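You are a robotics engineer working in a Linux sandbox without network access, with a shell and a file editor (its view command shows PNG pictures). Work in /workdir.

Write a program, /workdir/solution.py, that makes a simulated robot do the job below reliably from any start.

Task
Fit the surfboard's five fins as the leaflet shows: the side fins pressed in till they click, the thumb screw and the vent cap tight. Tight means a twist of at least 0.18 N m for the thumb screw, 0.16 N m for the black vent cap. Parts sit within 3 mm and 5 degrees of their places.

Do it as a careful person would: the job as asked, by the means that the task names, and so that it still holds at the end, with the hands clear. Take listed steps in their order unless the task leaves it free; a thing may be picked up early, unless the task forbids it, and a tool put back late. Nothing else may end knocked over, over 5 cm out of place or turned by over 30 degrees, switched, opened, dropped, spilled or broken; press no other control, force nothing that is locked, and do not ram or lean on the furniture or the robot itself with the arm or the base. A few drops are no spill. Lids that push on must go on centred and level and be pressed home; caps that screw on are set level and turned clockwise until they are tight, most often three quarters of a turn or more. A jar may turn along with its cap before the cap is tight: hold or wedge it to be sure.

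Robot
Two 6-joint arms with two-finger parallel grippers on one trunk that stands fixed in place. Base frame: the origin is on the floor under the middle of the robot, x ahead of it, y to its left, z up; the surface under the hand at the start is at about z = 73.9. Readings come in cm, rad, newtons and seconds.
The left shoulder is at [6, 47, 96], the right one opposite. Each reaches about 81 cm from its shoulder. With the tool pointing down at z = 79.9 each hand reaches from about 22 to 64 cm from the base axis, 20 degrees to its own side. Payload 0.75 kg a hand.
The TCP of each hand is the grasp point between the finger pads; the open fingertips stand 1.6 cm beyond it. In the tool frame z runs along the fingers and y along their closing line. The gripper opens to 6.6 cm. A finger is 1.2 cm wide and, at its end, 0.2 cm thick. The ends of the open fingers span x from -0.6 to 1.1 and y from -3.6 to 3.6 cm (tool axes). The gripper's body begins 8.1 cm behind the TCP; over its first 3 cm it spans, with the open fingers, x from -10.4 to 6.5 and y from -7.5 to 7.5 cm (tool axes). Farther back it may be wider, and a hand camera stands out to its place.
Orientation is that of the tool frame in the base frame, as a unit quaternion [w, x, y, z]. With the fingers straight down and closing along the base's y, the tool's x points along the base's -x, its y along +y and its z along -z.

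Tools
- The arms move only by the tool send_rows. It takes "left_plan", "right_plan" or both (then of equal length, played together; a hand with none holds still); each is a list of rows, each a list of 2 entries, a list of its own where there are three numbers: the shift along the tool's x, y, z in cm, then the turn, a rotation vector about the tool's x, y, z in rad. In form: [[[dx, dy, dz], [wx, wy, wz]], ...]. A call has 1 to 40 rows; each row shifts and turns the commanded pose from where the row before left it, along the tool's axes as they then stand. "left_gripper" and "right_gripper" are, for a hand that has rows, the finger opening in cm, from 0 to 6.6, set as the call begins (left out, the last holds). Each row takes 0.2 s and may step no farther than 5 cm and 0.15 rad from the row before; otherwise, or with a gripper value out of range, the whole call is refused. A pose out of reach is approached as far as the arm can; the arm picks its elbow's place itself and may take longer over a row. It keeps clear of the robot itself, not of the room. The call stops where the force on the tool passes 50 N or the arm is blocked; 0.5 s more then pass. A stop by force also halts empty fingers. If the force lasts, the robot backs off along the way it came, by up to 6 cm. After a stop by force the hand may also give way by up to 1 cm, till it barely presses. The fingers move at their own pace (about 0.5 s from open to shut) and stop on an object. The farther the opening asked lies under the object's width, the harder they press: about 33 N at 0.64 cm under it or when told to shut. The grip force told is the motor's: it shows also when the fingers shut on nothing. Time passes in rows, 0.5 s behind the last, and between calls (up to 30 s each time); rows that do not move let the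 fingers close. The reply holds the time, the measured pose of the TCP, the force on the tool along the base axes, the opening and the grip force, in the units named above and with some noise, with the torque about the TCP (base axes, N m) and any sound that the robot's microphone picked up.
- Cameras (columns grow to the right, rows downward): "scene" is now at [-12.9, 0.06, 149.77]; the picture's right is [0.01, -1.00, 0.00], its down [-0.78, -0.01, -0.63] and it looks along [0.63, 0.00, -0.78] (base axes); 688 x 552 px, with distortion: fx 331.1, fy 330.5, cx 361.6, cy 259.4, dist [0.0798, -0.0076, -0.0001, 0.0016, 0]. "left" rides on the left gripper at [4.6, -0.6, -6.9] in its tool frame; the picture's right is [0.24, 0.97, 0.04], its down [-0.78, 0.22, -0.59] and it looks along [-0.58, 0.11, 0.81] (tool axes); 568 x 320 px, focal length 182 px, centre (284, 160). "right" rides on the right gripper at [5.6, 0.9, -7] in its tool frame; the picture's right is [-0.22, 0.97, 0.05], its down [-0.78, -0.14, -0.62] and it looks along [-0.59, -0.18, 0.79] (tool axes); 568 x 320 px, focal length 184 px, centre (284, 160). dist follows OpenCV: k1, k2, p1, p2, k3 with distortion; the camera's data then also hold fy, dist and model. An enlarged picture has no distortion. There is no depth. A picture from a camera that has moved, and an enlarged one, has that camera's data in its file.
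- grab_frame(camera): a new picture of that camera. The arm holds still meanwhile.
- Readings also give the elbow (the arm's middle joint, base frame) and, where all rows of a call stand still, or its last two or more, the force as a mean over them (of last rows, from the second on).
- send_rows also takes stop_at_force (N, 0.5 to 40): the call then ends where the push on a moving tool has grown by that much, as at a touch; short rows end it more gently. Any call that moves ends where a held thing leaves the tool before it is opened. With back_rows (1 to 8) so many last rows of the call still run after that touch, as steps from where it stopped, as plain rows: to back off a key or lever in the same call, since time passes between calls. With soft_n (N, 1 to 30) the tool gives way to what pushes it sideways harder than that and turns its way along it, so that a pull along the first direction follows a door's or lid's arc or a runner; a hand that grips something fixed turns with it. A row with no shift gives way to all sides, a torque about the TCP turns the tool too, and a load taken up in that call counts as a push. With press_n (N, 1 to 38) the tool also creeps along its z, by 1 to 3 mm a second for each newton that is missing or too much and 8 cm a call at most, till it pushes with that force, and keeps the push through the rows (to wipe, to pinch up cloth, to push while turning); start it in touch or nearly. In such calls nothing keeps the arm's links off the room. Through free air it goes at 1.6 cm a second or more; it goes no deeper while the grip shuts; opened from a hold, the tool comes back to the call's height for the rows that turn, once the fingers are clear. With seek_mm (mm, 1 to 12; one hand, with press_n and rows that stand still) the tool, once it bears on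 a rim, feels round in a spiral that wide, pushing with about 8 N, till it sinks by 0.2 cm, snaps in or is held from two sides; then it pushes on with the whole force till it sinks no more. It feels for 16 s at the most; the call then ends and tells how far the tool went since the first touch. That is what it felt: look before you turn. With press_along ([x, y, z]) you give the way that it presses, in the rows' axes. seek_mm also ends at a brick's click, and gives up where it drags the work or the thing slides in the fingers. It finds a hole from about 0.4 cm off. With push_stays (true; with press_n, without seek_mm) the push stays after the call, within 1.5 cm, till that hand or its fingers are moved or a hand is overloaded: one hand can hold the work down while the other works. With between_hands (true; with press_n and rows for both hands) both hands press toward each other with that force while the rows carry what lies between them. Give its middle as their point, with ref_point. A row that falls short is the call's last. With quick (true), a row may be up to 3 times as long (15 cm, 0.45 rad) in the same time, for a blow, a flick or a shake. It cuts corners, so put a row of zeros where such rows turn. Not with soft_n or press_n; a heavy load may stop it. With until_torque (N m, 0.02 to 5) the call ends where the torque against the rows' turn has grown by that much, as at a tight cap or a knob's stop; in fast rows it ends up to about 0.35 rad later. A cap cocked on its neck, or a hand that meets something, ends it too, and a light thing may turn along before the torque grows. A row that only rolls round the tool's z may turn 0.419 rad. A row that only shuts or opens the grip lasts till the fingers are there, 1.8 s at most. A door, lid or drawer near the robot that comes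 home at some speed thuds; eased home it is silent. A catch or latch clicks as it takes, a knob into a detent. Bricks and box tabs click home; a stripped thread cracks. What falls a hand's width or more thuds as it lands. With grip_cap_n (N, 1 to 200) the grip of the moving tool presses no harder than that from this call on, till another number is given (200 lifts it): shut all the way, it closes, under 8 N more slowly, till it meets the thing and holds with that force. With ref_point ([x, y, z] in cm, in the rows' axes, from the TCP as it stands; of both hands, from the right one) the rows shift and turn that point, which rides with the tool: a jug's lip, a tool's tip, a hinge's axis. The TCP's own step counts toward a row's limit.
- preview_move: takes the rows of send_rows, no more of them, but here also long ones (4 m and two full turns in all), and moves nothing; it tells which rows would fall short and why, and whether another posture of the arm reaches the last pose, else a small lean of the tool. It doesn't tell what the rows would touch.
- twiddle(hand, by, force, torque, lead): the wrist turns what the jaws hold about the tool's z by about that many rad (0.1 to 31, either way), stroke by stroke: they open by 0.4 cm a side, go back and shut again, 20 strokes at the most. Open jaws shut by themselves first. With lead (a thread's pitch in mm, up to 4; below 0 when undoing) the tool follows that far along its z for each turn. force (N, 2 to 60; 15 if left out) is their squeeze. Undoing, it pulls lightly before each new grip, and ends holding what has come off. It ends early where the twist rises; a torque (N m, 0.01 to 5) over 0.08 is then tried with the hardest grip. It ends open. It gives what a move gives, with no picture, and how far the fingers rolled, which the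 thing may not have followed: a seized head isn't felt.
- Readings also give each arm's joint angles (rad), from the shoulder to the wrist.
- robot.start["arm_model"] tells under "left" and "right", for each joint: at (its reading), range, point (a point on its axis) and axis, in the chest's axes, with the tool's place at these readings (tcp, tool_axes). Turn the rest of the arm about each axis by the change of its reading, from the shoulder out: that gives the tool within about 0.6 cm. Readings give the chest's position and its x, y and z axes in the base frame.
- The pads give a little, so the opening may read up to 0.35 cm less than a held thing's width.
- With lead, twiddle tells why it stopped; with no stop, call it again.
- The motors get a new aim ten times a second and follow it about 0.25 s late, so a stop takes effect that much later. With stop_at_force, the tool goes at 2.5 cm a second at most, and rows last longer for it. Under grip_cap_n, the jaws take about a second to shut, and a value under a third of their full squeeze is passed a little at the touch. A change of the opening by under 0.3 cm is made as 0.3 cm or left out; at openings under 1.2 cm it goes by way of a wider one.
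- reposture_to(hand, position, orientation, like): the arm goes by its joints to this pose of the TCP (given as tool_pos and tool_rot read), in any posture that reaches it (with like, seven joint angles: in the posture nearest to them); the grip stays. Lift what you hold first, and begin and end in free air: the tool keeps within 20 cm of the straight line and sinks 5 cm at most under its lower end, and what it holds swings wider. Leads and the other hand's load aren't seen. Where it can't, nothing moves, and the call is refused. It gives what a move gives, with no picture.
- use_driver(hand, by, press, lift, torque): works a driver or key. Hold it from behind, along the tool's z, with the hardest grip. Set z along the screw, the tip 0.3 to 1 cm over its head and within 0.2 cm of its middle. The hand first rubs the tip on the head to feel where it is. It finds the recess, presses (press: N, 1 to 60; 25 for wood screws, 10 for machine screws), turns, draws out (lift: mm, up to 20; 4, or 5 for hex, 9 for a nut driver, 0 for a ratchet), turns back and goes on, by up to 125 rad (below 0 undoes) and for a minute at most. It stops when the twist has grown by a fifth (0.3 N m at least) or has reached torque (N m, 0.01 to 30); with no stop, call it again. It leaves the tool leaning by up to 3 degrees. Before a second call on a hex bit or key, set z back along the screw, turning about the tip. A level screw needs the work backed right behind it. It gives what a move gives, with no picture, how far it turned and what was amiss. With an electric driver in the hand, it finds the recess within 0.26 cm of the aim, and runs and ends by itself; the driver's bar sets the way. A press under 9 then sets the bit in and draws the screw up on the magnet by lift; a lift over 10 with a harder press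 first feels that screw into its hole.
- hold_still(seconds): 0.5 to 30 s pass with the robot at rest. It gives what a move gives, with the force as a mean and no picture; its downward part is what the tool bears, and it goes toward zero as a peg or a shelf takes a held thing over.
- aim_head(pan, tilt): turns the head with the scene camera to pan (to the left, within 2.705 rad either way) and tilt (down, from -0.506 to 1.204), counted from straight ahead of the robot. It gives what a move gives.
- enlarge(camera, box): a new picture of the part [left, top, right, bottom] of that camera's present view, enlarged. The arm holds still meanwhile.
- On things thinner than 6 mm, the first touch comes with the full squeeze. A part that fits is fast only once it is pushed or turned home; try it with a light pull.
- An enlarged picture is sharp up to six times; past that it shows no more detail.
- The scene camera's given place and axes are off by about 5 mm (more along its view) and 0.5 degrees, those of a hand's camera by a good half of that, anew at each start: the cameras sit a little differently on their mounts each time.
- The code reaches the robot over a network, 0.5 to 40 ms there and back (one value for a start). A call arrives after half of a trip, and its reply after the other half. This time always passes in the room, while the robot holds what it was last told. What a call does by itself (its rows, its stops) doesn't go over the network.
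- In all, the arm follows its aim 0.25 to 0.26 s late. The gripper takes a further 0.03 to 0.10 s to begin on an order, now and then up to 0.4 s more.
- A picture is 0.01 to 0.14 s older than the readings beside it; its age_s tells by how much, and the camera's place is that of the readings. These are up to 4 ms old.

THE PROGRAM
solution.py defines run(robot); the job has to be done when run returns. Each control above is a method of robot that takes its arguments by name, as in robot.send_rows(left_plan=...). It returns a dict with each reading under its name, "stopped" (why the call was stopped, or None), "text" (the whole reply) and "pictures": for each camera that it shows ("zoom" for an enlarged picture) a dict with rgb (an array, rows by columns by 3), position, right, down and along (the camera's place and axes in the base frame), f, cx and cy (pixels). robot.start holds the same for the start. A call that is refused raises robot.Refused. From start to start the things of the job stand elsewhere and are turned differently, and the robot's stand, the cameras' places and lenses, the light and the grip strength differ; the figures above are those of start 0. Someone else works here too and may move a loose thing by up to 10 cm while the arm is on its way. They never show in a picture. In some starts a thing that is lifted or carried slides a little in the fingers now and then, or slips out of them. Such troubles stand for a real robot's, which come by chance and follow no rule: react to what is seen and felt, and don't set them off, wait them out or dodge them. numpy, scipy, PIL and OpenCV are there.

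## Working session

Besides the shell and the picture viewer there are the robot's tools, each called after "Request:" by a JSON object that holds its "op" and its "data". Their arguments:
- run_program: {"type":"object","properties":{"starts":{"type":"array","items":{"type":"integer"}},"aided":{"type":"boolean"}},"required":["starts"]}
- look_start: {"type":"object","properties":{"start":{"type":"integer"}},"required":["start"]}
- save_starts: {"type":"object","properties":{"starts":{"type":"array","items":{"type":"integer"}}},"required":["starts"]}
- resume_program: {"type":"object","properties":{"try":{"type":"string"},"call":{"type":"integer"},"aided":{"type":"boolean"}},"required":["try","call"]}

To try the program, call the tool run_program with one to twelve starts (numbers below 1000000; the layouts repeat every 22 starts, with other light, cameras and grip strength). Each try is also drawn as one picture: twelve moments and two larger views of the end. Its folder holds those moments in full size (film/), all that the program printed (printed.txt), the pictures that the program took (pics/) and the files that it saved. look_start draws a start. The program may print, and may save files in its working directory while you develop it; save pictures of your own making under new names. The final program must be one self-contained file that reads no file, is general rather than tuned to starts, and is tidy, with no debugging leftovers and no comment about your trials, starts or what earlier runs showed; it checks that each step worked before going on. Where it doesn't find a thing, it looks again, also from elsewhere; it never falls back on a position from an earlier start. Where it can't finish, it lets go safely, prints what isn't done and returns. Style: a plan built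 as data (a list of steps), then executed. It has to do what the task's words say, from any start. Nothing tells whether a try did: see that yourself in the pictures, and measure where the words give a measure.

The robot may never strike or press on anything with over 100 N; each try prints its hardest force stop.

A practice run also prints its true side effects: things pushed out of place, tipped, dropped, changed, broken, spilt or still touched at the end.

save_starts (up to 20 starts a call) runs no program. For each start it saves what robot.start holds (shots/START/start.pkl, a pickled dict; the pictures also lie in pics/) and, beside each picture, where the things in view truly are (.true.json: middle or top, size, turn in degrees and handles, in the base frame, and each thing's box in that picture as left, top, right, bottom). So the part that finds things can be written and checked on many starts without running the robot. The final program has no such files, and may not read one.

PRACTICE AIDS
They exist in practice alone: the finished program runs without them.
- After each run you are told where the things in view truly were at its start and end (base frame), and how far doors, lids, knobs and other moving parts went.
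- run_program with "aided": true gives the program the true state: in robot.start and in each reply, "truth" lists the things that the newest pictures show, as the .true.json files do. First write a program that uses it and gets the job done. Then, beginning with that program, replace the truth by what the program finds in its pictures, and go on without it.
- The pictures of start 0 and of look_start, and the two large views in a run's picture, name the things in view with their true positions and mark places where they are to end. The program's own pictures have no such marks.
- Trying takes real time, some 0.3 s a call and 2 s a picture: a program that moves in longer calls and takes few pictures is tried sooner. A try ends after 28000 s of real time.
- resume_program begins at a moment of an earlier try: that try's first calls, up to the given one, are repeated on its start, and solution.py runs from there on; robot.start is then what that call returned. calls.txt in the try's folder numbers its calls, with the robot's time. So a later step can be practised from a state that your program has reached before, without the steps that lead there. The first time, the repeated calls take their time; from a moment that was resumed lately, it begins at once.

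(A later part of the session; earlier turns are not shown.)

```bash
cd /workdir && cat src/50_fins.py src/60_knobs.py
```

```text
# ---------------------------------------------------------------- fins

class FinWork:
    """The right hand takes a fin out of the holder and passes it to the left, which fits it."""

    ROW = [("orange", -12), ("orange", -6), ("yellow", 0), ("yellow", 6), ("red", 12)]
    HOLDER_HEIGHT = 2.6
    OPENING = 3.2

    def __init__(self, rig):
        self.rig, self.waiting, self.holder = rig, list(self.ROW), None
        self.fitted, self.slid = {}, 0

    def standing(self):
        """The fins that still wait, with their poses in the holder."""
        return [(Fin(name, self.rig.size, True), frame(place=self.rig.size * y * Y)) for name, y in self.waiting]

    def find_holder(self):
        rig = self.rig
        places = grid((22, -38), (72, 22), rig.bench + self.HOLDER_HEIGHT * rig.size, .6).reshape(-1, 3)
        picture = rig.without_hands(rig.look("scene", np.r_[places - 8 * X, places + 15 * Z]))
        turns = turn(rad(np.arange(-150, -29, 4))[:, None] * Z)
        score, self.holder = search(self.standing(), picture, places[~rig.over_board(places, -2)], turns)
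        if score < .15:
            raise Trouble("no fins are to be seen in the holder")

    def see_waiting(self, index, arm=None):
        """The pose of a waiting fin, which must stand near where the holder was last seen."""
        shape, seat = self.standing()[index]
        body = Body(shape, self.holder @ seat, (.6, .6, .15, .025, .005, .04))
        self.rig.measure([body], arm)
        if body.seen["scene"] < .35:
            raise Trouble(f"the {shape.title} does not stand where it was seen")
        self.holder = upright(body.pose[:3, 3], yaw_of(body.pose)) @ inv(seat)
        return body.pose

    def way_out(self, shape, pose):
        """The fin's poses out of its slot, out from under the board's tail, and up."""
        risen = shifted(pose, (shape.depth + .7) * Z)
        drawn = next(each for each in (shifted(risen, by * pose[:3, 0]) for by in itertools.count())
                     if not self.rig.over_board(carry(each, shape.points), 1.5).any())
        return [risen, drawn, shifted(drawn, 14 * Z)]

    def pick_grip(self, shape, pose, spare):
        """The right hand's leeway and pose at the tip of a fin that stands there."""
        hands = [pose @ backed(hand_pose(shape.spot(.4, .76), 180, lean), .9) for lean in (55, 60, 50, 65, 45, 70, 40)]
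        return max(((min(.05, self.rig.right.leeway(hand, backed(hand, 5), spare=spare)), hand) for hand in hands),
                   key=lambda choice: choice[0])

    def grasp(self, index):
        """Take hold of one of the waiting fins."""
        rig, arm = self.rig, self.rig.right
        shape, pose = Fin(self.waiting[index][0], rig.size), self.see_waiting(index)
        leeway, hand = self.pick_grip(shape, pose, .5)
        if leeway < 0:
            raise Trouble(f"the {shape.title} is out of reach")
        grip = inv(pose) @ hand
        arm.travel(backed(hand, 6), rig.bench + 22, self.OPENING)
        for back in (5, 0):
            pose = self.see_waiting(index, arm)
            arm.move(backed(pose @ grip, back), 1., within=.15)
        fin = Part(rig, shape, pose)
        fin.take(arm)
        return fin

    def slide_holder(self, fin, by):
        """Slide the holder along its row by a fin that stands in it."""
        way = by * self.holder[:3, 1]
        fin.arm.move(shifted(fin.arm.pose(), way), .4)
        self.holder, self.slid = shifted(self.holder, way), self.slid + by

    def draw_near(self):
        """Bring the next fin within the right hand's reach."""
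        arm, (shape, seat) = self.rig.right, self.standing()[-1]
        if self.pick_grip(shape, self.holder @ seat, .9)[0] < 0:
            by = next((by for by in range(12) if self.pick_grip(shape, self.holder @ shifted(seat, -by * Y), 2.5)[0] > 0), 12)
            handle = self.grasp(0)
            self.slide_holder(handle, -by)
            handle.release(self.OPENING)
            arm.move(backed(arm.pose(), 6), 1.)
            self.rig.park(arm)
            self.find_holder()

    def pick(self):
        arm = self.rig.right
        self.find_holder()
        self.draw_near()
        fin = self.grasp(-1)
        self.waiting.pop()
        if self.slid and not self.waiting:
            self.slide_holder(fin, -self.slid)
        risen, drawn, high = map(fin.hand_for, self.way_out(fin.shape, fin.pose))
        arm.move(risen, .4, within=.3)
        arm.move(drawn, 1.)
        arm.move(arm.reachable(high), 2.)
        return fin

    def see_held(self, fin, arm):
        """Measure how the fin sits in the hand; arm's camera helps."""
        fin.check_hold()
        body = Body(fin.shape, fin.pose, (.5, .1, .5, .015, .1, .015))
        self.rig.measure([body], arm, (1.2, .8, .5, .3, .15))
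        if body.seen["scene"] < .35:
            raise Trouble(f"the {fin.shape.title} is not to be seen in the hand")
        fin.put(body.pose, fin.arm)

    def hand_over(self, fin, grip):
        rig, left, right = self.rig, self.rig.left, self.rig.right
        meeting = upright((37, 6, rig.bench + 18.5), rad(-90))
        right.move(fin.hand_for(meeting), 2.)
        left.travel(backed(meeting @ grip, 10), rig.bench + 29, self.OPENING)
        self.see_held(fin, left)
        left.move(backed(fin.pose @ grip, 6), 1., within=.2)
        left.move(fin.pose @ grip, 1.)
        self.see_held(fin, left)
        left.move(fin.pose @ grip, .5, within=.12)
        fin.take(left)
        right.grip(self.OPENING)
        right.move(backed(right.pose(), 7), 1.5)
        right.move(hand_pose(right.shoulder + [27, 14, 8], 90, 55))

    def lean_needed(self, pose, grip):
        """The least tilt of the fin toward the robot with which the left hand gets it to the pose."""
        for tilt in rad(np.arange(0, 25, .5)):
            hand = pose @ frame(turn(X * tilt)) @ grip
            if self.rig.left.leeway(hand, shifted(hand, 2.5 * Z)) > 0:
                break
        return tilt

    def grip_for(self, shape, box):
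        grips = [backed(hand_pose(shape.spot(.03, .43), 0, lean), .9) for lean in (35, 30, 40, 45, 50)]
        return min(grips, key=lambda grip: self.lean_needed(self.rig.seat(box), grip))

    def mouth(self, fin, box):
        """The pose in which the held fin's tab meets its slot."""
        seat = self.rig.seat(box)
        return seat @ frame(turn(X * self.lean_needed(seat, inv(fin.seat)))) @ frame(place=fin.shape.depth * Z)

    def set_in(self, fin, box):
        """Bring the tab over its slot and feel it in."""
        rig, arm, shape = self.rig, self.rig.left, fin.shape
        hand = fin.hand_for(self.mouth(fin, box))
        arm.travel(shifted(hand, 2 * Z), hand[2, 3] + 15 * rig.size)
        self.see_held(fin, arm)
        arm.move(fin.hand_for(shifted(self.mouth(fin, box), .9 * Z)), .5, within=.12)
        for spread in (.2, .3, .4):
            self.see_held(fin, arm)
            mouth = self.mouth(fin, box)
            arm.move(fin.hand_for(shifted(mouth, .3 * Z)), .5, within=.08)
            if fin.feel_in(mouth, .45, spread):
                return mouth
            fin.lift_off(mouth, .9)
        raise Trouble(f"the {shape.title} does not go into its box")

    @property
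    def clicked(self):
        return "snap" in self.rig.link.heard or "click" in self.rig.link.heard

    def let_stand(self, fin, box):
        """Let go of the fin in its slot; one that leans is nudged upright with the open fingers."""
        arm, seat = self.rig.left, self.rig.seat(box)
        hand, leans = arm.pose(), tilt_of(fin.pose) > .03
        between = carry(shifted(seat, (fin.pose - seat)[2, 3] * Z) @ inv(fin.seat), Z)
        fin.release(1.7)
        if leans:
            turns = (turn(seat[:3, 0] * more) @ hand[:3, :3] for more in rad(np.arange(0, 15, .5)))
            goals = (frame(axes, between - axes[:, 2]) for axes in turns)
            arm.move(next((goal for goal in goals if arm.leeway(goal) > 0), hand), .2, within=.12)
        arm.grip(self.OPENING)
        back = np.cross(seat[:3, 1], np.cross(seat[:3, 1], arm.pose()[:3, 2]))
        arm.move(arm.reachable(shifted(arm.pose(), 7 * back), 0), 1.)

    def see_fitted(self, name, box):
        """The pose of the fin that stands in the box."""
        body = Body(Fin(name, self.rig.size, True), self.rig.seat(box), (.1, .03, .5, .03, .05, .01))
        self.rig.measure([body], None, (1.2, .8, .5, .3, .15))
        if body.seen["scene"] < .35:
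            raise Trouble(f"the {body.shape.title} does not stand in its box")
        self.fitted[box] = body.shape, body.pose
        return body.pose

    def press_on_top(self, shape, box, forces):
        """Press the fin down with the shut fingers on its edge above the tab, till it clicks."""
        arm, seat, spot = self.rig.left, self.rig.seat(box), shape.spot(.14, .805)
        hands = [seat @ hand_pose(spot, -90, -lean) @ frame(place=(-.3, 0, -1.65)) for lean in range(40)]
        hand = max(hands, key=lambda each: min(.08, arm.leeway(each, shifted(each, 3 * Z))))
        arm.travel(shifted(hand, 3 * Z), hand[2, 3] + 5, 0)
        arm.move(shifted(hand, .9 * Z), .5, within=.08)
        for force in (0, 0, 1, 2, *forces):
            if not self.clicked:
                arm.bear([shifted(hand, (arm.pose()[2, 3] - hand[2, 3] - .2) * Z)], force, carry(seat, spot))
        arm.relax()
        arm.move(shifted(hand, 3 * Z), 1.)

    def fit(self, box):
        rig, fin = self.rig, self.pick()
        self.hand_over(fin, self.grip_for(fin.shape, box))
        rig.link.heard.clear()
        mouth = self.set_in(fin, box)
        fin.sink(mouth, fin.shape.depth + .2)
        for force in (5,) if box == "centre" or tilt_of(mouth) > .03 else (5, 10, 15, 20):
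            if not self.clicked:
                fin.bear(mouth, force, .1)
        self.let_stand(fin, box)
        if box != "centre" and not self.clicked:
            self.press_on_top(fin.shape, box, range(5, 41, 5))
        rig.park(rig.left)
        miss = gap(rig.seat(box), self.see_fitted(fin.shape.name, box))
        if norm(miss[:3]) > .3 or norm(miss[3:]) > rad(4) or not (self.clicked or box == "centre"):
            raise Trouble(f"the {fin.shape.title} is not home")


# ---------------------------------------------------------------- thumb screw and vent cap

class KnobWork:
    """The right hand stands the screw holder on the board's tail, where the left can reach the knobs."""

    STANDS = [(4, -9), (6, -8.5), (8, -8), (1.5, -9.5), (9.5, -7.5)]     # in the board's frame
    REACH = 1.25        # of a held knob's middle beyond the TCP

    def __init__(self, rig, fins):
        self.rig, self.fins = rig, fins
        self.waiting, self.block, self.home, self.grip = list(Block.SEATS), None, None, None

    def stored(self, name):
        """A knob and its pose in the holder."""
        knob = Knob(name, self.rig.size)
        return knob, frame(place=knob.size * Block.SEATS[name] * X + knob.stored * Z)

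    def bodies(self, pose):
        return [Body(Block(self.rig.size), pose, (.5, .5, .05, .005, .005, .1)),
                *(Body(knob, pose @ seat, (.5, .5, .15, .02, .02, .001)) for knob, seat in map(self.stored, self.waiting))]

    def find_holder(self):
        rig, parts = self.rig, list(map(self.stored, self.waiting))
        top = rig.bench + Block.HEIGHT * rig.size
        places = grid((22, -50), (74, 12), top, .5).reshape(-1, 3)
        picture = rig.without_hands(rig.look("scene", places))
        guesses = sorted((search(parts, picture, places, turn(rad(np.arange(first, first + 45, 7.5))[:, None] * Z), .3)
                          for first in range(0, 360, 45)), key=lambda guess: -guess[0])
        for _, pose in guesses:
            self.block = Part(rig, Block(rig.size), pose)
            if self.see_holder():
                return
        raise Trouble("the screw holder is not to be seen")

    def see_holder(self, arm=None):
        """Correct the holder's pose, if it stands near where it was."""
        bodies = self.bodies(self.block.pose)
        self.rig.measure(bodies, arm)
        seen = max(bodies[0].seen.values()) > .5
        if seen:
            self.block.put(bodies[0].pose, self.block.arm)
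        return seen

    def obstacles(self, *more):
        fins = [(shape, self.fins.holder @ seat) for shape, seat in self.fins.standing()] + list(self.fins.fitted.values())
        return KDTree(np.concatenate([carry(pose, shape.points) for shape, pose in fins] + list(more)))

    def plan_move(self, *goals):
        """The grip on the holder and the goal that suit each other best."""
        arm, obstacles, size = self.rig.right, self.obstacles(), self.rig.size

        def merit(pose, grip):
            hands = pose @ grip, shifted(pose @ grip, 3.5 * Z), shifted(pose @ grip, 7 * Z)
            return min(2.5, 25 * arm.leeway(*hands[:2]), *(clearance(hand, 6.6, obstacles) for hand in hands))

        grips = [backed(hand_pose((x * size, 0, -1.1 * size), 180, lean), 1)
                 for x in (0, -1.5, -3, -4.5, 2) for lean in (-20, -30, -10, -40, -48, 0)]
        at_first = [merit(self.block.pose, grip) for grip in grips]
        choices = [(min(first, merit(goal, grip)) - .01 * k, grip, goal)
                   for k, (first, grip) in enumerate(zip(at_first, grips)) for goal in goals]
        return max(choices, key=lambda choice: choice[0])

    def move_holder(self, grip, goal):
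        rig, arm, block = self.rig, self.rig.right, self.block
        over = rig.bench + 18.5
        arm.travel(arm.reachable(shifted(block.pose @ grip, 6 * Z), 0), over, 6.6)
        for height in (3, 0):
            if not self.see_holder(arm):
                raise Trouble("the screw holder has been moved")
            arm.move(shifted(block.pose @ grip, 3 * Z), 1., within=.12)
        arm.move(block.pose @ grip, .6, within=.15)
        block.take(arm)
        self.home = block.pose if self.home is None else self.home
        arm.move(shifted(arm.pose(), 3 * Z), .6)
        arm.travel(block.hand_for(shifted(goal, 2 * Z)), over, step=1.5)
        self.see_holder(arm)
        arm.move(block.hand_for(shifted(goal, .6 * Z)), .4, within=.2)
        block.sink(goal, .8)
        block.release(6.6)
        block.put(upright(np.r_[block.pose[:2, 3], goal[2, 3]], yaw_of(block.pose)))
        arm.move(shifted(arm.pose(), 3.5 * Z), .6)
        rig.park(arm)
        if not self.see_holder():
            raise Trouble("the screw holder does not stand where it was put")

    def fetch_holder(self):
        rig = self.rig
        rig.park(rig.right)
        self.find_holder()
        stands = [rig.board @ upright(rig.size * np.array([x, y, Block.HEIGHT]), np.pi) for x, y in self.STANDS]
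        merit, self.grip, stand = self.plan_move(*stands)
        self.move_holder(self.grip, stand)

    def return_holder(self):
        self.move_holder(self.grip, self.home)

    def hand_round(self, place, rise):
        """The upright left hand round a knob there, clear of the fins, with both cameras' views apart."""
        arm, obstacles = self.rig.left, self.obstacles()
        to_head = unit(self.rig.head[:3, 3] - place)
        sight = KDTree(place + np.arange(3, 25, .5)[:, None] * to_head)

        def merit(hand):
            hands = hand, shifted(hand, rise * Z)
            apart = norm(unit((hand @ arm.eye)[:3, 3] - place) - to_head)
            return (min(2, 20 * arm.leeway(*hands), clearance(hand, 4.5, obstacles))
                    + .3 * min(clearance(each, 3, sight) for each in hands) + .6 * min(apart, .8))

        return max((hand_pose(place + self.REACH * Z, yaw) for yaw in range(0, 360, 10)), key=merit)

    def pick(self, name):
        rig, arm = self.rig, self.rig.left
        shape, seat = self.stored(name)
        pose = self.block.pose @ seat
        grip = shifted(self.hand_round(pose[:3, 3], 2), -pose[:3, 3])
        arm.travel(shifted(grip, pose[:3, 3] + 3 * Z), rig.board[2, 3] + 17, shape.thick + 1.6)
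        for height in (1.5, 0, 0):
            body = Body(shape, pose, (.4, .4, .05, .01, .01, .001))
            rig.measure([body], arm, (.6, .4, .25, .15))
            if min(body.seen.values()) < .3:
                raise Trouble(f"the {shape.title} is not to be seen in its holder")
            pose = body.pose
            arm.move(shifted(grip, pose[:3, 3] + height * Z), .5, within=.07)
        knob = Part(rig, shape, pose)
        knob.take(arm)
        self.waiting.remove(name)
        arm.move(shifted(arm.pose(), 2.5 * Z), .3)
        return knob

    def see_held(self, knob):
        knob.check_hold()
        body = Body(knob.shape, knob.pose, (.2, .2, .2, .02, .02, .001))
        self.rig.measure([body], knob.arm, (.6, .4, .25, .15))
        knob.put(body.pose, knob.arm)

    def set_in(self, knob):
        rig, arm, shape = self.rig, self.rig.left, knob.shape
        plate = Fin.PLATE[3] * rig.size * (shape.name == "screw")
        place = rig.seat(shape.name)[:3, 3] + (plate + shape.depth) * Z
        mouth = upright(place, yaw_of(self.hand_round(place, -1) @ knob.seat))
        arm.travel(knob.hand_for(shifted(mouth, 2 * Z)), rig.board[2, 3] + 19)
        arm.move(knob.hand_for(shifted(mouth, .8 * Z)), .5, within=.12)
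        for spread in (.15, .2, .3):
            self.see_held(knob)
            arm.move(knob.hand_for(shifted(mouth, .3 * Z)), .5, within=.07)
            if knob.feel_in(mouth, plate + .2, spread):
                return mouth
            knob.lift_off(mouth, .8)
        raise Trouble(f"the {shape.title} does not go into its hole")

    def see_set(self, shape, height):
        """Where the knob is that stands in its hole, at about that height."""
        body = Body(shape, frame(place=np.r_[self.rig.seat(shape.name)[:2, 3], height]), (.03, .03, .3, .001, .001, .001))
        self.rig.measure([body], self.rig.left, (.5, .3, .15))
        if max(body.seen.values()) < .4:
            raise Trouble(f"the {shape.title} does not stand in its hole")
        return body.pose[:3, 3]

    def stroke(self, torque):
        """Turn the held knob clockwise, to the wrist's end or that torque; tell the greatest one felt."""
        arm, felt = self.rig.left, 0
        end = arm.low[5] + .05
        if not arm.roll_to(end, .1, until_torque=.09):
            for angle in np.arange(arm.joints()[5], end, -.06)[1:25]:
                arm.roll_to(angle)
                if arm.reading("ft_torque")[2] > torque - .06:
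                    felt = max(felt, arm.twist())
                if felt > torque:
                    break
        return felt

    def tighten(self, shape, height, torque):
        """Screw the knob down stroke by stroke; the torque read has the wrist's friction in it."""
        arm, felt = self.rig.left, []
        looking = arm.joints()[5]
        for _ in range(16):
            place = self.see_set(shape, height)
            arm.roll_to(arm.high[5] - .08)
            arm.move(hand_pose(place + self.REACH * Z, np.degrees(yaw_of(arm.pose()))), .3, within=.06)
            knob = Part(self.rig, shape, frame(place=place))
            knob.take(arm)
            felt.append(self.stroke(torque + .1))
            knob.release(shape.thick + 1.3)
            if felt[-1] > torque + .1 or sum(each > torque + .05 for each in felt) > 2:
                return arm.move(shifted(arm.pose(), 4 * Z), 1.)
            arm.roll_to(looking)
            height = place[2] - .1
        raise Trouble(f"the {shape.title} does not come tight")

    def fit(self, name, torque):
        knob = self.pick(name)
        mouth = self.set_in(knob)
        knob.sink(mouth, 1.6)
        knob.release(knob.shape.thick + 1.3)
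        self.tighten(knob.shape, knob.pose[2, 3], torque)
        self.rig.park(self.rig.left)
```

```bash
cd /workdir && cat dev/e5.py dev/build.sh dev/ld.py dev/show.py dev/k2.py; ls dev; ls runs/019_start5
```

```text
def _wrap(cls,name,after):
    f=getattr(cls,name)
    def g(s,*a,**k):
        v=f(s,*a,**k); after(s,v,*a,**k); return v
    setattr(cls,name,g)
_wrap(Part,'bear',lambda s,v,mouth,force,deeper,aside=(0,0): dbg('#%d'%SPY.n,'f',force,np.array(aside) if any(aside) else '',g6(gap(mouth,s.pose)),'F',np.round(s.arm.reading('contact_force')).astype(int)))
_wrap(Part,'sink',lambda s,v,mouth,*a: dbg('sink',s.shape.name,v,s.depth(mouth)))
_wrap(Part,'take',lambda s,v,arm: dbg('take #%d'%SPY.n,s.shape.name,arm.side,p6(s.seat),arm.reading('width')))
_wrap(Arm,'twist',lambda s,v: dbg('twist',s.joints()[5],v))
_wrap(KnobWork,'stroke',lambda s,v,t: dbg('stroke',v))
_wrap(KnobWork,'see_held',lambda s,v,kn: dbg('held #%d'%SPY.n,p6(kn.seat),'local',g6(kn.arm.local),'yaw',np.degrees(yaw_of(kn.arm.pose()))))
_wrap(FinWork,'see_held',lambda s,v,fin,arm: dbg('held #%d'%SPY.n,p6(inv(fin.seat)),'local',g6(arm.local)))
_wrap(FinWork,'set_in',lambda s,v,fin,box: dbg('in',box,'tilt',np.degrees(tilt_of(v))))
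_wrap(FinWork,'see_fitted',lambda s,v,name,box: dbg('final',box,g6(gap(frame(),inv(s.rig.seat(box))@v))))
_pt=FinWork.press_on_top
def _press(s,*a):
    b=Arm.bear
    def bb(arm,goals,force,point): b(arm,goals,force,point); dbg('top',force,(arm.pose()@frame(place=(.3,0,1.65)))[:3,3]-point,arm.reading('contact_force'))
    Arm.bear=bb
    try: _pt(s,*a)
    finally: Arm.bear=b
FinWork.press_on_top=_press
def run(robot):
    if CK: r,w,k,first=restore()
    else: r=Rig(robot); w=FinWork(r); k=KnobWork(r,w); first=0
    for i,(title,action,args) in list(enumerate(make_plan(r,w,k)))[first:]:
        if i>2: ck(title[-22:],r,w,k,i)
        dbg('STEP #%d'%SPY.n,title); action(*args)
        if i==2: show_cal(r)
    dbg('DONE')
#!/bin/bash
# build.sh [experiment.py [checkpoint]]  -> dev build ;  build.sh final -> clean build
cd /workdir
if [ "$1" = final ]; then cat src/[0-9]*.py > solution.py
else (cat src/[0-9]*.py; [ -n "$1" ] && cat "$1"; cat dev/dbg.py; [ -n "$2" ] && echo "CK='$(cat $2)'" || echo "CK=None") > solution.py; fi
(cat src/[0-9]*.py) > dev/lib.py
python -c "import ast;ast.parse(open('solution.py').read())"
from lib import *
import pickle
np.set_printoptions(precision=3,suppress=True,linewidth=220)
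def load(run):
    import glob; return pickle.load(open(glob.glob(f'/workdir/runs/{run}*/log.pkl')[0],'rb'))
def pic(L,n,pose=None):
    name,kw,r=L['log'][n-1]
    d=dict(list(r['pictures'].values())[0]); d['rgb']=cv2.imdecode(d['rgb'],1)
    p=Picture(kw['camera'],d); p.n=n
    if pose is not None: p.pose=pose
    return p
def g6(v): return str(np.asarray(v[:3]).round(2)) + str(np.degrees(v[3:]).round(1))
def p6(M): return str(M[:3, 3].round(2)) + str(Rotation.from_matrix(M[:3, :3]).as_euler('ZYX', True).round(1))
def save(name,ims,cols=2,sc=1):
    ims=[np.nan_to_num(i).clip(0,255).astype(np.uint8) for i in ims]
    H=max(i.shape[0] for i in ims);W=max(i.shape[1] for i in ims)
    ims=[cv2.copyMakeBorder(i,0,H-i.shape[0],0,W-i.shape[1],0) for i in ims]
    while len(ims)%cols: ims.append(ims[0]*0)
    im=np.vstack([np.hstack(ims[i:i+cols]) for i in range(0,len(ims),cols)])[...,::-1]
    if sc!=1: im=cv2.resize(im,None,fx=sc,fy=sc,interpolation=cv2.INTER_AREA)
    cv2.imwrite('/workdir/pics/'+name,im)
def draw(p,bodies,reach=None,sc=1):
    im=cv2.resize(p.rgb,None,fx=sc,fy=sc,interpolation=cv2.INTER_CUBIC).clip(0,255).astype(np.uint8)
    for b in bodies:
        pts,n=b.shape.outline(carry(inv(b.pose),p.pose[:3,3])); W=carry(b.pose,pts)
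        ok=np.ones(len(W),bool)
        if reach: ok=find_edges(p,W,n@b.pose[:3,:3].T,reach,b.shape.fitting)[0]
        for u,o in zip(np.clip(p.project(W),-99,9999),ok): cv2.circle(im,tuple((((u+.5)*sc-.5)*16).astype(int)),14,(0,255,0) if o else (0,0,255),-1,cv2.LINE_AA,4)
    return im
from ld import *
import sys
# show.py run cols scale fit-indices...   (no indices: list the fits)
L=load(sys.argv[1]); F=L['fits']
def shape(b):
    if b[0]=='Boxes': return Boxes(b[2])
    if b[0]=='Block': return Block(b[2])
    if b[0]=='Knob': return Knob(b[1],b[2])
    return Fin(b[1].strip('!'),b[2],'!' in b[1])
if __name__=='__main__':
  if len(sys.argv)<4:
    lo,hi=map(int,sys.argv[2].split('-')) if len(sys.argv)>2 else (0,9999)
    for i,f in enumerate(F):
        if lo<=f['n']<=hi: print(i,'#%d'%f['n'],[p[1][0] for p in f['pics']],[(b[1] or b[0],{k[0]:round(float(v),2) for k,v in b[6].items()}) for b in f['bodies']])
  else:
    ims=[]
    for a in sys.argv[4:]:
        if a[0]=='#': p=pic(L,int(a[1:])); im=p.rgb.astype(np.uint8); cv2.putText(im,a,(3,16),0,.6,(255,0,255),2); ims.append(im); continue
        first=a.endswith('s'); i=int(a.rstrip('s')); f=F[i]
        for n,cam,before,after in f['pics']:
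            im=draw(pic(L,n,before if first else after),[Body(shape(b),b[3] if first else b[4]) for b in f['bodies']],f['reaches'][0 if first else -1]); cv2.putText(im,'%s #%d'%(a,n),(3,16),0,.6,(255,0,255),2); ims.append(im)
    save('a.png',ims,int(sys.argv[2]),float(sys.argv[3]))
from ld import *
import sys
L=load(sys.argv[1])
class R: start=L['start']
r=Rig(R); np.set_printoptions(formatter={'float':'{:6.3f}'.format})
s=sys.argv[2]; a=r.arms[s]; lo,hi=map(int,sys.argv[3].split('-'))
print(a.low,a.high,a.crook)
r.link.state=dict(L['start']); C=a.read_pose(); q0=c0=a.joints()
for i,(name,kw,rep) in enumerate(L['log']):
    if name not in('send_rows','twiddle'): continue
    r.link.state.update(rep)
    if s+'_plan' in kw or name=='twiddle':
        P=frame()
        for d,w in kw.get(s+'_plan',[]): P=P@frame(turn(w),d)
        q=a.joints()
        if lo<=i+1<=hi: print(i+1,len(kw.get(s+'_plan',[])),'q',q,'pos',np.array(a.reading('tool_pos')),'cmd',a.read_pose()[:3,:3]@P[:3,3],np.round(a.reading('contact_force')).astype(int),rep['stopped'])
        q0=q
base.py
board1.py
build.sh
cal1.pkl
cal1.py
cal2.py
crop.py
dbg.py
e1.py
e2.py
e3.py
e4.py
e5.py
ed.py
f1.py
f2.py
f3.py
f4.py
f5.py
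fr1.py
g1.py
k1.py
k2.py
k3.py
k4.py
k5.py
kin0.py
layouts.pkl
ld.py
lib.py
mock.py
mock.txt
mont.py
overview.py
r1.py
sf.py
show.py
t.py
t2.py
t3.py
t4.py
views.pkl
vis0.py
x_lib.py
calls.txt
ck_117_ew_holder_within_reach.bin
ck_152__the_thumb_screw_tight.bin
ck_503_rew_the_vent_cap_tight.bin
ck_50_fit_the_red_centre_fin.bin
film
film.png
log.pkl
out.txt
pics
printed.txt
solution.py
```

```bash
cd /workdir && cat dev/mock.py; cat dev/mock.txt | sed -n '4p;6p;13p;20p;22p' | cut -c1-900
```

```text
"""Kinematic mock: smoke test and clearance check.  mock.py layouts... (100+ = random)"""
from ld import *
import lib, sys, traceback, glob
LY=pickle.load(open('layouts.pkl','rb')); START=load('017_start4')['start']
def boxdist(P,pose,half):
    d=abs(carry(inv(pose),P))-half; return (norm(np.maximum(d,0),axis=1)+np.minimum(d.max(1),0)).min()
def solid(shape):
    p=shape.points
    if isinstance(shape,Fin): c=shape.spot(.15,.4); return np.concatenate([p[::3],*(c+k*(p[p[:,2]>.5][::6]-c) for k in (.33,.66))])
    return p[::3]
import functools
@functools.cache
def pieces(o): return np.concatenate(gripper_pieces(o,4))
class World:
    class Refused(Exception): pass
    def __init__(w,s):
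        rng=np.random.default_rng(s); B,size,bench,T=LY[s%22]; w.board,w.size,w.bench=B,size,B[2,3]-9.2*size; w.start=START
        t=T['fin holder'][0]; w.holder=upright(np.r_[t['centre'][:2],w.bench+2.6*size],rad(t['yaw']))
        t=T['screw holder'][0]; w.block=upright(np.r_[t['centre'][:2],w.bench+2.4*size],rad(t['yaw']+90))
        if s>=100:
            w.board=nudged(w.board,np.r_[rng.normal(size=2)*1.5,0,0,0,rng.normal()*.04])
        w.worst={}; w.cache={}; w.n=0; w.parts=[]; w.rig=None; w.notes=set(); w.width={'left':6.6,'right':6.6}; w.twist=0
    def begin(w):
        r=w.rig=Rig(w); w.cmd={k:a.read_pose() for k,a in r.arms.items()}
        w.fins=FinWork(r); w.knobs=KnobWork(r,w.fins); return r
    def reply(w,text='',stopped=None):
        d=dict(text=text,stopped=stopped)
        for k,a in w.rig.arms.items():
            q=a.inverse(w.cmd[k]); P=a.forward(q); x,y,z,ww=Rotation.from_matrix(P[:3,:3]).as_quat()
            d.update({k+'_tool_pos':P[:3,3],k+'_tool_rot':[ww,x,y,z],k+'_joint angles':np.insert(q,2,0),k+'_width':w.width[k],k+'_contact_force':[0,0,0],k+'_ft_torque':[0,0,w.twist],k+'_finger_force':30})
        return d
    def hold_still(w,seconds): return w.reply()
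    def aim_head(w,pan,tilt): return w.reply()
    def send_rows(w,**kw):
        w.n+=1; st=[f for f in traceback.extract_stack() if f.filename.endswith('lib.py') and f.name not in('act','drive','follow','move','travel','bear','sink','roll_to')]
        w.where='%s:%d'%(st[-1].name,st[-1].lineno)+('<'+st[-2].name if len(st)>1 else '')
        for k,a in w.rig.arms.items():
            if k+'_gripper' in kw: w.width[k]=kw[k+'_gripper'] or w.thick
            rows=kw.get(k+'_plan',[]); assert len(rows)<=40
            for i,(d,t) in enumerate(rows):
                assert norm(d)<=5 and norm(t)<=.15
                w.cmd[k]=w.cmd[k]@frame(turn(t),d)
                if norm(d)+20*norm(t)>1.5 or (i==len(rows)-1 and len(rows)>3): w.check(k)
        if 'until_torque' in kw and len(rows)<40: w.twist=.3; return w.reply(stopped='torque')
        return w.reply('snap' if 'press_on_top' in w.where and 'bear' in [f.name for f in traceback.extract_stack()] else '')
    def body(w,k):
        a=w.rig.arms[k]; return carry(w.cmd[k],pieces(w.width[k]))
    def check(w,k):
        a=w.rig.arms[k]; s=w.size; G={'hand':(w.body(k),0)}; _,pts,_=a.chain(a.inverse(w.cmd[k])); G['arm']=np.linspace(pts[2],pts[3],8),4.
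        held=[p for p in w.parts if p.arm is a]
        for p in held: G[p.shape.name]=carry(w.cmd[k]@p.seat,solid(p.shape)),0
        H=w.fins.holder if w.fins.holder is not None else w.holder; Bk=w.knobs.block.pose if w.knobs.block else w.block
        key=len(w.fins.waiting)
        if key not in w.cache: w.cache[key]=np.concatenate([carry(seat,solid(sh)) for sh,seat in w.fins.standing()]+[[[0,0,-99]]])
        clouds={'waiting':carry(H,w.cache[key]),'other':w.body('left' if k=='right' else 'right')}
        for b,(sh,P) in w.fins.fitted.items(): clouds[b]=carry(P,solid(sh))
        for g,(P,r) in G.items():
            ds={n:KDTree(c).query(P)[0].min() for n,c in clouds.items()}
            ds['bench']=P[:,2].min()-w.bench; ds['holder']=boxdist(P,shifted(H,-1.3*s*Z),s*np.array([7.5,15,1.3]))
            if not any(isinstance(p.shape,Block) for p in held): ds['block']=boxdist(P,shifted(Bk,-1.2*s*Z),s*np.array([6,2.5,1.2]))
            o=P[w.rig.over_board(P,.5)] if w.rig.board is not None else []
            if len(o): ds['board']=(abs(o[:,2]-w.board[2,3]+1.3)-1.3).min()
            for n,d in ds.items():
                key=(k[0],g,n,w.where)
                if d-r<min(1.,w.worst.get(key,9)): w.worst[key]=d-r
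W=None
def find_board(r):
    r.board,r.size,r.head=W.board,W.size,Picture('scene',START['pictures']['scene']).pose
    for a in r.arms.values(): a.play=a.PLAY=a.PLAY*1e-3; r.park(a)
def measure(r,bodies,arm=None,reaches=None):
    for b in bodies: b.seen={c:1. for c in ['scene']+([arm.side] if arm else [])}
def ffind(s):
    if s.holder is None: s.holder=W.holder
def kfind(s):
    if s.block is None: s.block=Part(s.rig,Block(W.size),W.block)
Rig.find_board=find_board; Rig.measure=measure; Rig.sight_board=lambda r,a: True; Rig.adjust=lambda r: None
FinWork.find_holder=ffind; KnobWork.find_holder=kfind
_i=Part.__init__; _t=Part.take; _s=Part.sink
def pinit(s,*a): _i(s,*a); W.parts.append(s)
def take(s,arm): W.thick=s.shape.thick; _t(s,arm); W.thick=0
def sink(s,mouth,enough,aside=(0,0)):
    d=min(enough+.05,{Fin:s.shape.depth-.12,Knob:.9,Block:0}[type(s.shape)]); s.arm.move(s.hand_for(shifted(mouth,-d*Z)),.3); return True
Part.__init__=pinit; Part.take=take; Part.sink=sink; Arm.STIFFNESS=Arm.STIFFNESS*1e3
OK={('hand','waiting','grasp'),('hand','waiting','take'),('hand','waiting','slide_holder'),('hand','waiting','grip'),('hand','waiting','draw_near'),('orange','waiting','slide_holder'),('hand','block','move_holder'),('hand','block','grip'),('hand','block','pick')}
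def expected(k,d):
    f=k[3].split(':')[0]
    if (k[1],k[2],f) in OK: return True
    if k[1] not in('hand','arm') and k[2] in('holder','board','block','bench','centre') and f in('pick','fit','feel_in','set_in','slide_holder','move_holder','grip','stroke') and k[1:3]!=('screw holder','centre'): return True
    return k[1]=='hand' and k[2] in('board','centre','bench') and d>0 and f in('tighten','stroke','grip','fit','move_holder','feel_in')
if __name__=='__main__':
  for s in map(int,sys.argv[1:]):
    W=World(s); W.thick=0; r=W.begin(); end='ok'
    for title,action,args in make_plan(r,W.fins,W.knobs):
        try: action(*args)
        except Trouble as e: end='TROUBLE %s: %s'%(title,e); break
    print(s,end,W.n,'; '.join('%s %.1f'%(' '.join(k),d) for k,d in W.worst.items() if not expected(k,d)),flush=True)
3 ok 306 r screw holder waiting move_holder:1258<fetch_holder 0.1; r hand waiting move_holder:1258<fetch_holder 0.1; r hand waiting move_holder:1258<return_holder 0.1; r screw holder waiting move_holder:1258<return_holder 0.1
5 ok 311 r screw holder waiting move_holder:1258<fetch_holder 0.1; r hand waiting move_holder:1258<fetch_holder 0.2; r screw holder waiting move_holder:1258<return_holder 0.1; r hand waiting move_holder:1258<return_holder 0.2
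12 ok 310 r hand waiting move_holder:1249<fetch_holder 0.8; r hand waiting move_holder:1253<fetch_holder 0.6; r hand waiting move_holder:1254<fetch_holder 0.2; r hand holder move_holder:1254<fetch_holder 0.2; r hand holder grip:315<take 0.4; r hand waiting move_holder:1257<fetch_holder 0.6; r hand waiting move_holder:1258<fetch_holder 0.8; r hand waiting move_holder:1258<return_holder 0.2; r hand waiting move_holder:1260<return_holder 0.2; r hand holder move_holder:1260<return_holder 0.9; r hand waiting move_holder:1261<return_holder 0.2; r hand holder move_holder:1261<return_holder 0.4; r hand holder grip:315<release 0.2; r hand waiting move_holder:1264<return_holder 0.4; r hand waiting park:761<move_holder 0.8
19 ok 313 r hand waiting move_holder:1249<fetch_holder 0.4; r hand waiting move_holder:1253<fetch_holder 0.6; r hand waiting move_holder:1254<fetch_holder 0.1; r hand holder move_holder:1254<fetch_holder 0.6; r hand holder grip:315<take 0.6; r hand waiting move_holder:1257<fetch_holder 0.6; r hand waiting move_holder:1258<return_holder 0.2; r hand waiting move_holder:1260<return_holder 0.2; r hand holder move_holder:1260<return_holder 0.9; r hand waiting move_holder:1261<return_holder 0.1; r hand holder move_holder:1261<return_holder 0.6; r hand holder grip:315<release 0.6; r hand waiting move_holder:1264<return_holder 0.3; r hand waiting park:761<move_holder 0.3
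21 ok 311 r screw holder centre move_holder:1258<fetch_holder 0.9; r screw holder centre move_holder:1258<return_holder 0.9
```

View /workdir/runs/019_start5/film.png

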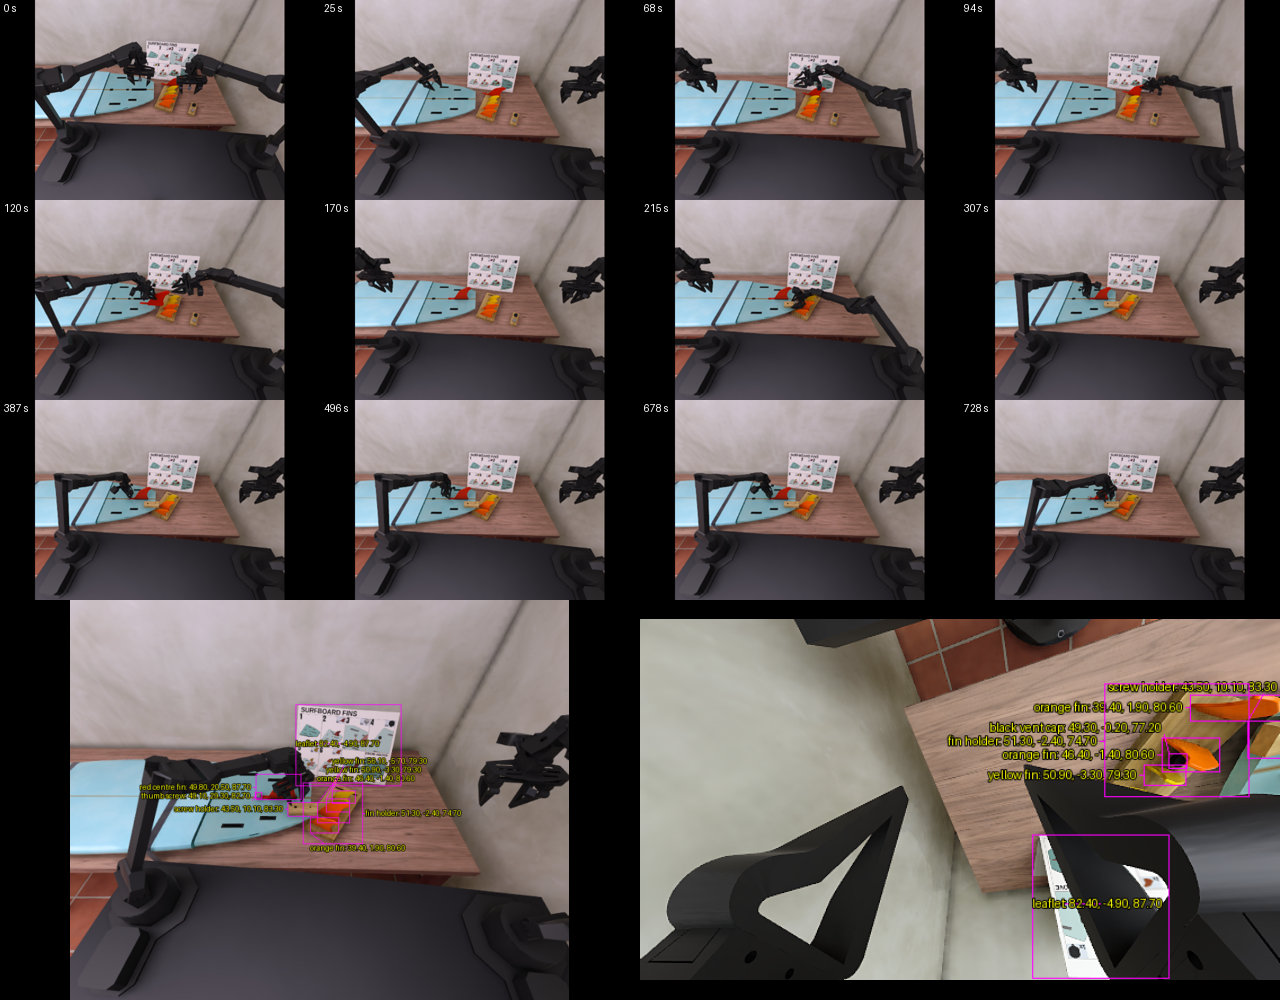

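```bash
cd /workdir && grep -v '^#' runs/019_start5/out.txt | cut -c1-160 | tail -n +12 | head -70; cat dev/dbg.py
```

```text
take #80 red left [-3.46 -0.03 5.25][ 0.2 -35.2 179.9] 0.70
held #88 [-0.2 -0.01 6.24][ -0.3 -35.1 -180. ] local [ 0.01 -0.04 0.01][0. 0.1 0.1]
held #94 [-0.17 -0. 6.3 ][ -0.3 -35.2 -179.9] local [ 0.08 -0.07 -0.01][0. 0.2 0.2]
sink red True 0.47
in centre tilt 0.00
sink red False 1.56
final centre [-0.03 -0. -0.1 ][-1.4 0.3 -0.4]
STEP #117 bring the screw holder within reach
take #133 screw holder right [-0.67 0.17 0.33][-180. -48.3 179.8] 4.72
sink screw holder False 0.01
STEP #152 screw the thumb screw tight
take #178 screw left [-0.01 0.07 1.19][-113.8 -0.2 179.8] 2.24
held #186 [0.07 0.02 1.44][-113.7 -0.2 179.7] local [-0.02 -0.04 -0.03][ 0.1 -0. 0.2] yaw 0.24
sink screw True 0.60
sink screw False 0.97
take #216 screw left [ 0.1 -0.06 1.18][-39.2 0.4 179.8] 2.24
stroke 0
take #228 screw left [-0.01 -0.03 1.28][ -39. 0.1 -179.9] 2.24
stroke 0
take #244 screw left [ 0.06 -0.03 1.19][-38.5 0.1 179.8] 2.24
stroke 0
take #260 screw left [ 0.11 -0.05 1.15][ -39.5 0.1 -179.9] 2.24
stroke 0
take #276 screw left [-0.01 -0.04 1.33][-39.4 0.1 180. ] 2.24
stroke 0
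take #288 screw left [-0.04 -0.04 1.22][ -39.2 0.1 -179.8] 2.24
stroke 0
take #301 screw left [-0.05 -0.08 1.31][ -38.8 -0. -179.9] 2.24
twist 1.94 0.10
twist 1.90 0.12
twist 1.86 0.13
twist 1.75 0.18
twist 1.72 0.14
twist 1.68 0.17
twist 1.65 0.17
twist 1.62 0.15
twist 1.57 0.18
twist 1.55 0.18
twist 1.51 0.21
twist 1.48 0.17
twist 1.45 0.19
twist 1.42 0.19
twist 1.38 0.21
twist 1.34 0.21
twist 1.30 0.22
twist 1.27 0.22
twist 1.23 0.22
twist 1.20 0.24
twist 1.16 0.23
twist 1.13 0.25
twist 1.10 0.24
stroke 0.25
take #431 screw left [-0.09 -0.06 1.25][ -34.1 -0.1 -179.9] 2.24
twist 2.84 0.20
twist 2.81 0.22
twist 2.77 0.23
twist 2.73 0.24
twist 2.69 0.22
twist 2.65 0.22
twist 2.61 0.26
twist 2.58 0.25
twist 2.55 0.24
twist 2.51 0.26
twist 2.47 0.25
twist 2.44 0.27
twist 2.41 0.29
stroke 0.29
STEP #503 screw the vent cap tight
Traceback (most recent call last): File "solution.py", line 1494, in run try: _run(SPY) ~~~~^^^^^ File "solution.py", line 1442, in run dbg('STEP #%d'%SPY.n,tit
cpu 25.85


# ================= development only
import pickle as _pk, time as _time, os as _os, traceback as _tb
np.set_printoptions(precision=2, suppress=True, linewidth=250)
_out = None
def dbg(*a):
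    global _out
    if _out is None: _out = open('out.txt', 'w')
    print(' '.join(' '.join(('%.2f' % x) if isinstance(x, float) else str(x) for x in a).split()), file=_out, flush=True)
def g6(v): return str(np.asarray(v[:3])) + str(np.degrees(v[3:]).round(1))
def p6(M): return str(M[:3, 3]) + str(Rotation.from_matrix(M[:3, :3]).as_euler('ZYX', True).round(1))
class Spy:
    def __init__(s, robot):
        s._r = robot; s.start = robot.start; s.Refused = robot.Refused; s.n = 0; s.truth = robot.start.get('truth'); s.log = []
    def __getattr__(s, name):
        def call(**kw):
            r = getattr(s._r, name)(**kw); s.n += 1
            if r.get('truth') is not None: s.truth = r['truth']
            k = dict(r); k['pictures'] = {c: {a: (cv2.imencode('.jpg', b, [cv2.IMWRITE_JPEG_QUALITY, 97, cv2.IMWRITE_JPEG_SAMPLING_FACTOR, cv2.IMWRITE_JPEG_SAMPLING_FACTOR_444])[1] if a == 'rgb' else b) for a, b in p.items()} for c, p in r.get('pictures', {}).items()}
            s.log.append((name, kw, k))
            if name not in ('grab_frame', 'enlarge'):
                extra = [l for l in r['text'].split('\n') if not l.startswith(('left_', 'right_', 'chest', 'head', 'clock', 'left joints', 'right joints'))]
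                if extra: dbg('   #%d' % s.n, name, extra)
            return r
        return call
SPY = None
_fit = fit_outlines
_fits = []
def fit_outlines(pictures, bodies, reaches, camera_spread=None):
    before = [p.pose for p in pictures]; start = [b.pose for b in bodies]
    cams = _fit(pictures, bodies, reaches, camera_spread)
    if SPY: _fits.append(dict(n=SPY.n, pics=[(p.n, p.camera, b, p.pose) for p, b in zip(pictures, before)], reaches=reaches, cs=camera_spread,
        bodies=[(type(b.shape).__name__, getattr(b.shape, 'name', '')+'!'*getattr(b.shape,'seated',0), getattr(b.shape, 'size', None), s0, b.pose, b.spread, dict(b.seen)) for b, s0 in zip(bodies, start)]))
    return cams
_pi = Picture.__init__
def _pinit(s, camera, data): _pi(s, camera, data); s.n = SPY.n if SPY else 0
Picture.__init__ = _pinit
_bi = Boxes.__init__
def _binit(s, size): _bi(s, size); s.size = size
Boxes.__init__ = _binit
def st(arm, tag=''):
    dbg('#%d' % SPY.n, tag, arm.side[0], arm.pose()[:3, 3], 'lead', (arm.lead * 1e3).round().astype(int), 'F', arm.reading('contact_force'), 'T', arm.reading('ft_torque'), 'w', arm.reading('width'), arm.reading('finger_force'))
def tr(name):
    return [(t['centre'], t.get('yaw'), t.get('tilt'), t['foot_top_z']) for t in (SPY.truth or []) if name in t['name']]
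_run = run
def run(robot):
    global SPY
    SPY = Spy(robot)
    try: _run(SPY)
    except Exception: dbg(_tb.format_exc()); print(_tb.format_exc().strip().split(chr(10))[-1])
    finally:
        dbg('cpu', _time.process_time()); _pk.dump(dict(start=robot.start, log=SPY.log, fits=_fits), open('log.pkl', 'wb'))
def show_cal(r,full=False):
    dbg('size',round(r.size,4)*100,'board',p6(r.board),'bench',r.bench,'head',r.errors[5:11])
    for s,a in r.arms.items(): dbg(s,'off',np.degrees(a.offset),'flex',np.degrees(a.flex),'eye',g6(gap(r.told_eyes[s],a.eye)))
    res=[]
    for camera,joints,pose,w in r.sightings:
        arm=r.arms.get(camera); e=arm.forward(joints+arm.hidden(joints))@arm.eye if arm else r.head
        m=gap(e,r.board@frame(pose[:3,:3],pose[:3,3]*r.size)); res.append('%s%.1f'%(camera[0],norm(w@m)))
    dbg('res',*res)
import io as _io, base64 as _b64, zlib as _zl
class _P(_pk.Pickler):
    def persistent_id(s, o):
        if isinstance(o, Spy): return 'SPY'
        if isinstance(o, type) and globals().get(o.__name__) is o and o.__module__ == __name__: return o.__name__
        if isinstance(o, np.ndarray) and o.ndim == 3 and o.size > 1e5: return 'NONE'
class _U(_pk.Unpickler):
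    def persistent_load(s, k): return None if k == 'NONE' else globals()[k]
def ck(tag, *objs):
    f = _io.BytesIO(); _P(f).dump((SPY.n + SPY.base, objs)); open('ck_%d_%s.bin' % (SPY.n + SPY.base, tag.replace(' ', '_')), 'wb').write(_b64.b64encode(_zl.compress(f.getvalue())))
def restore():
    SPY.base, objs = _U(_io.BytesIO(_zl.decompress(_b64.b64decode(CK)))).load(); return objs
Spy.base = 0
```

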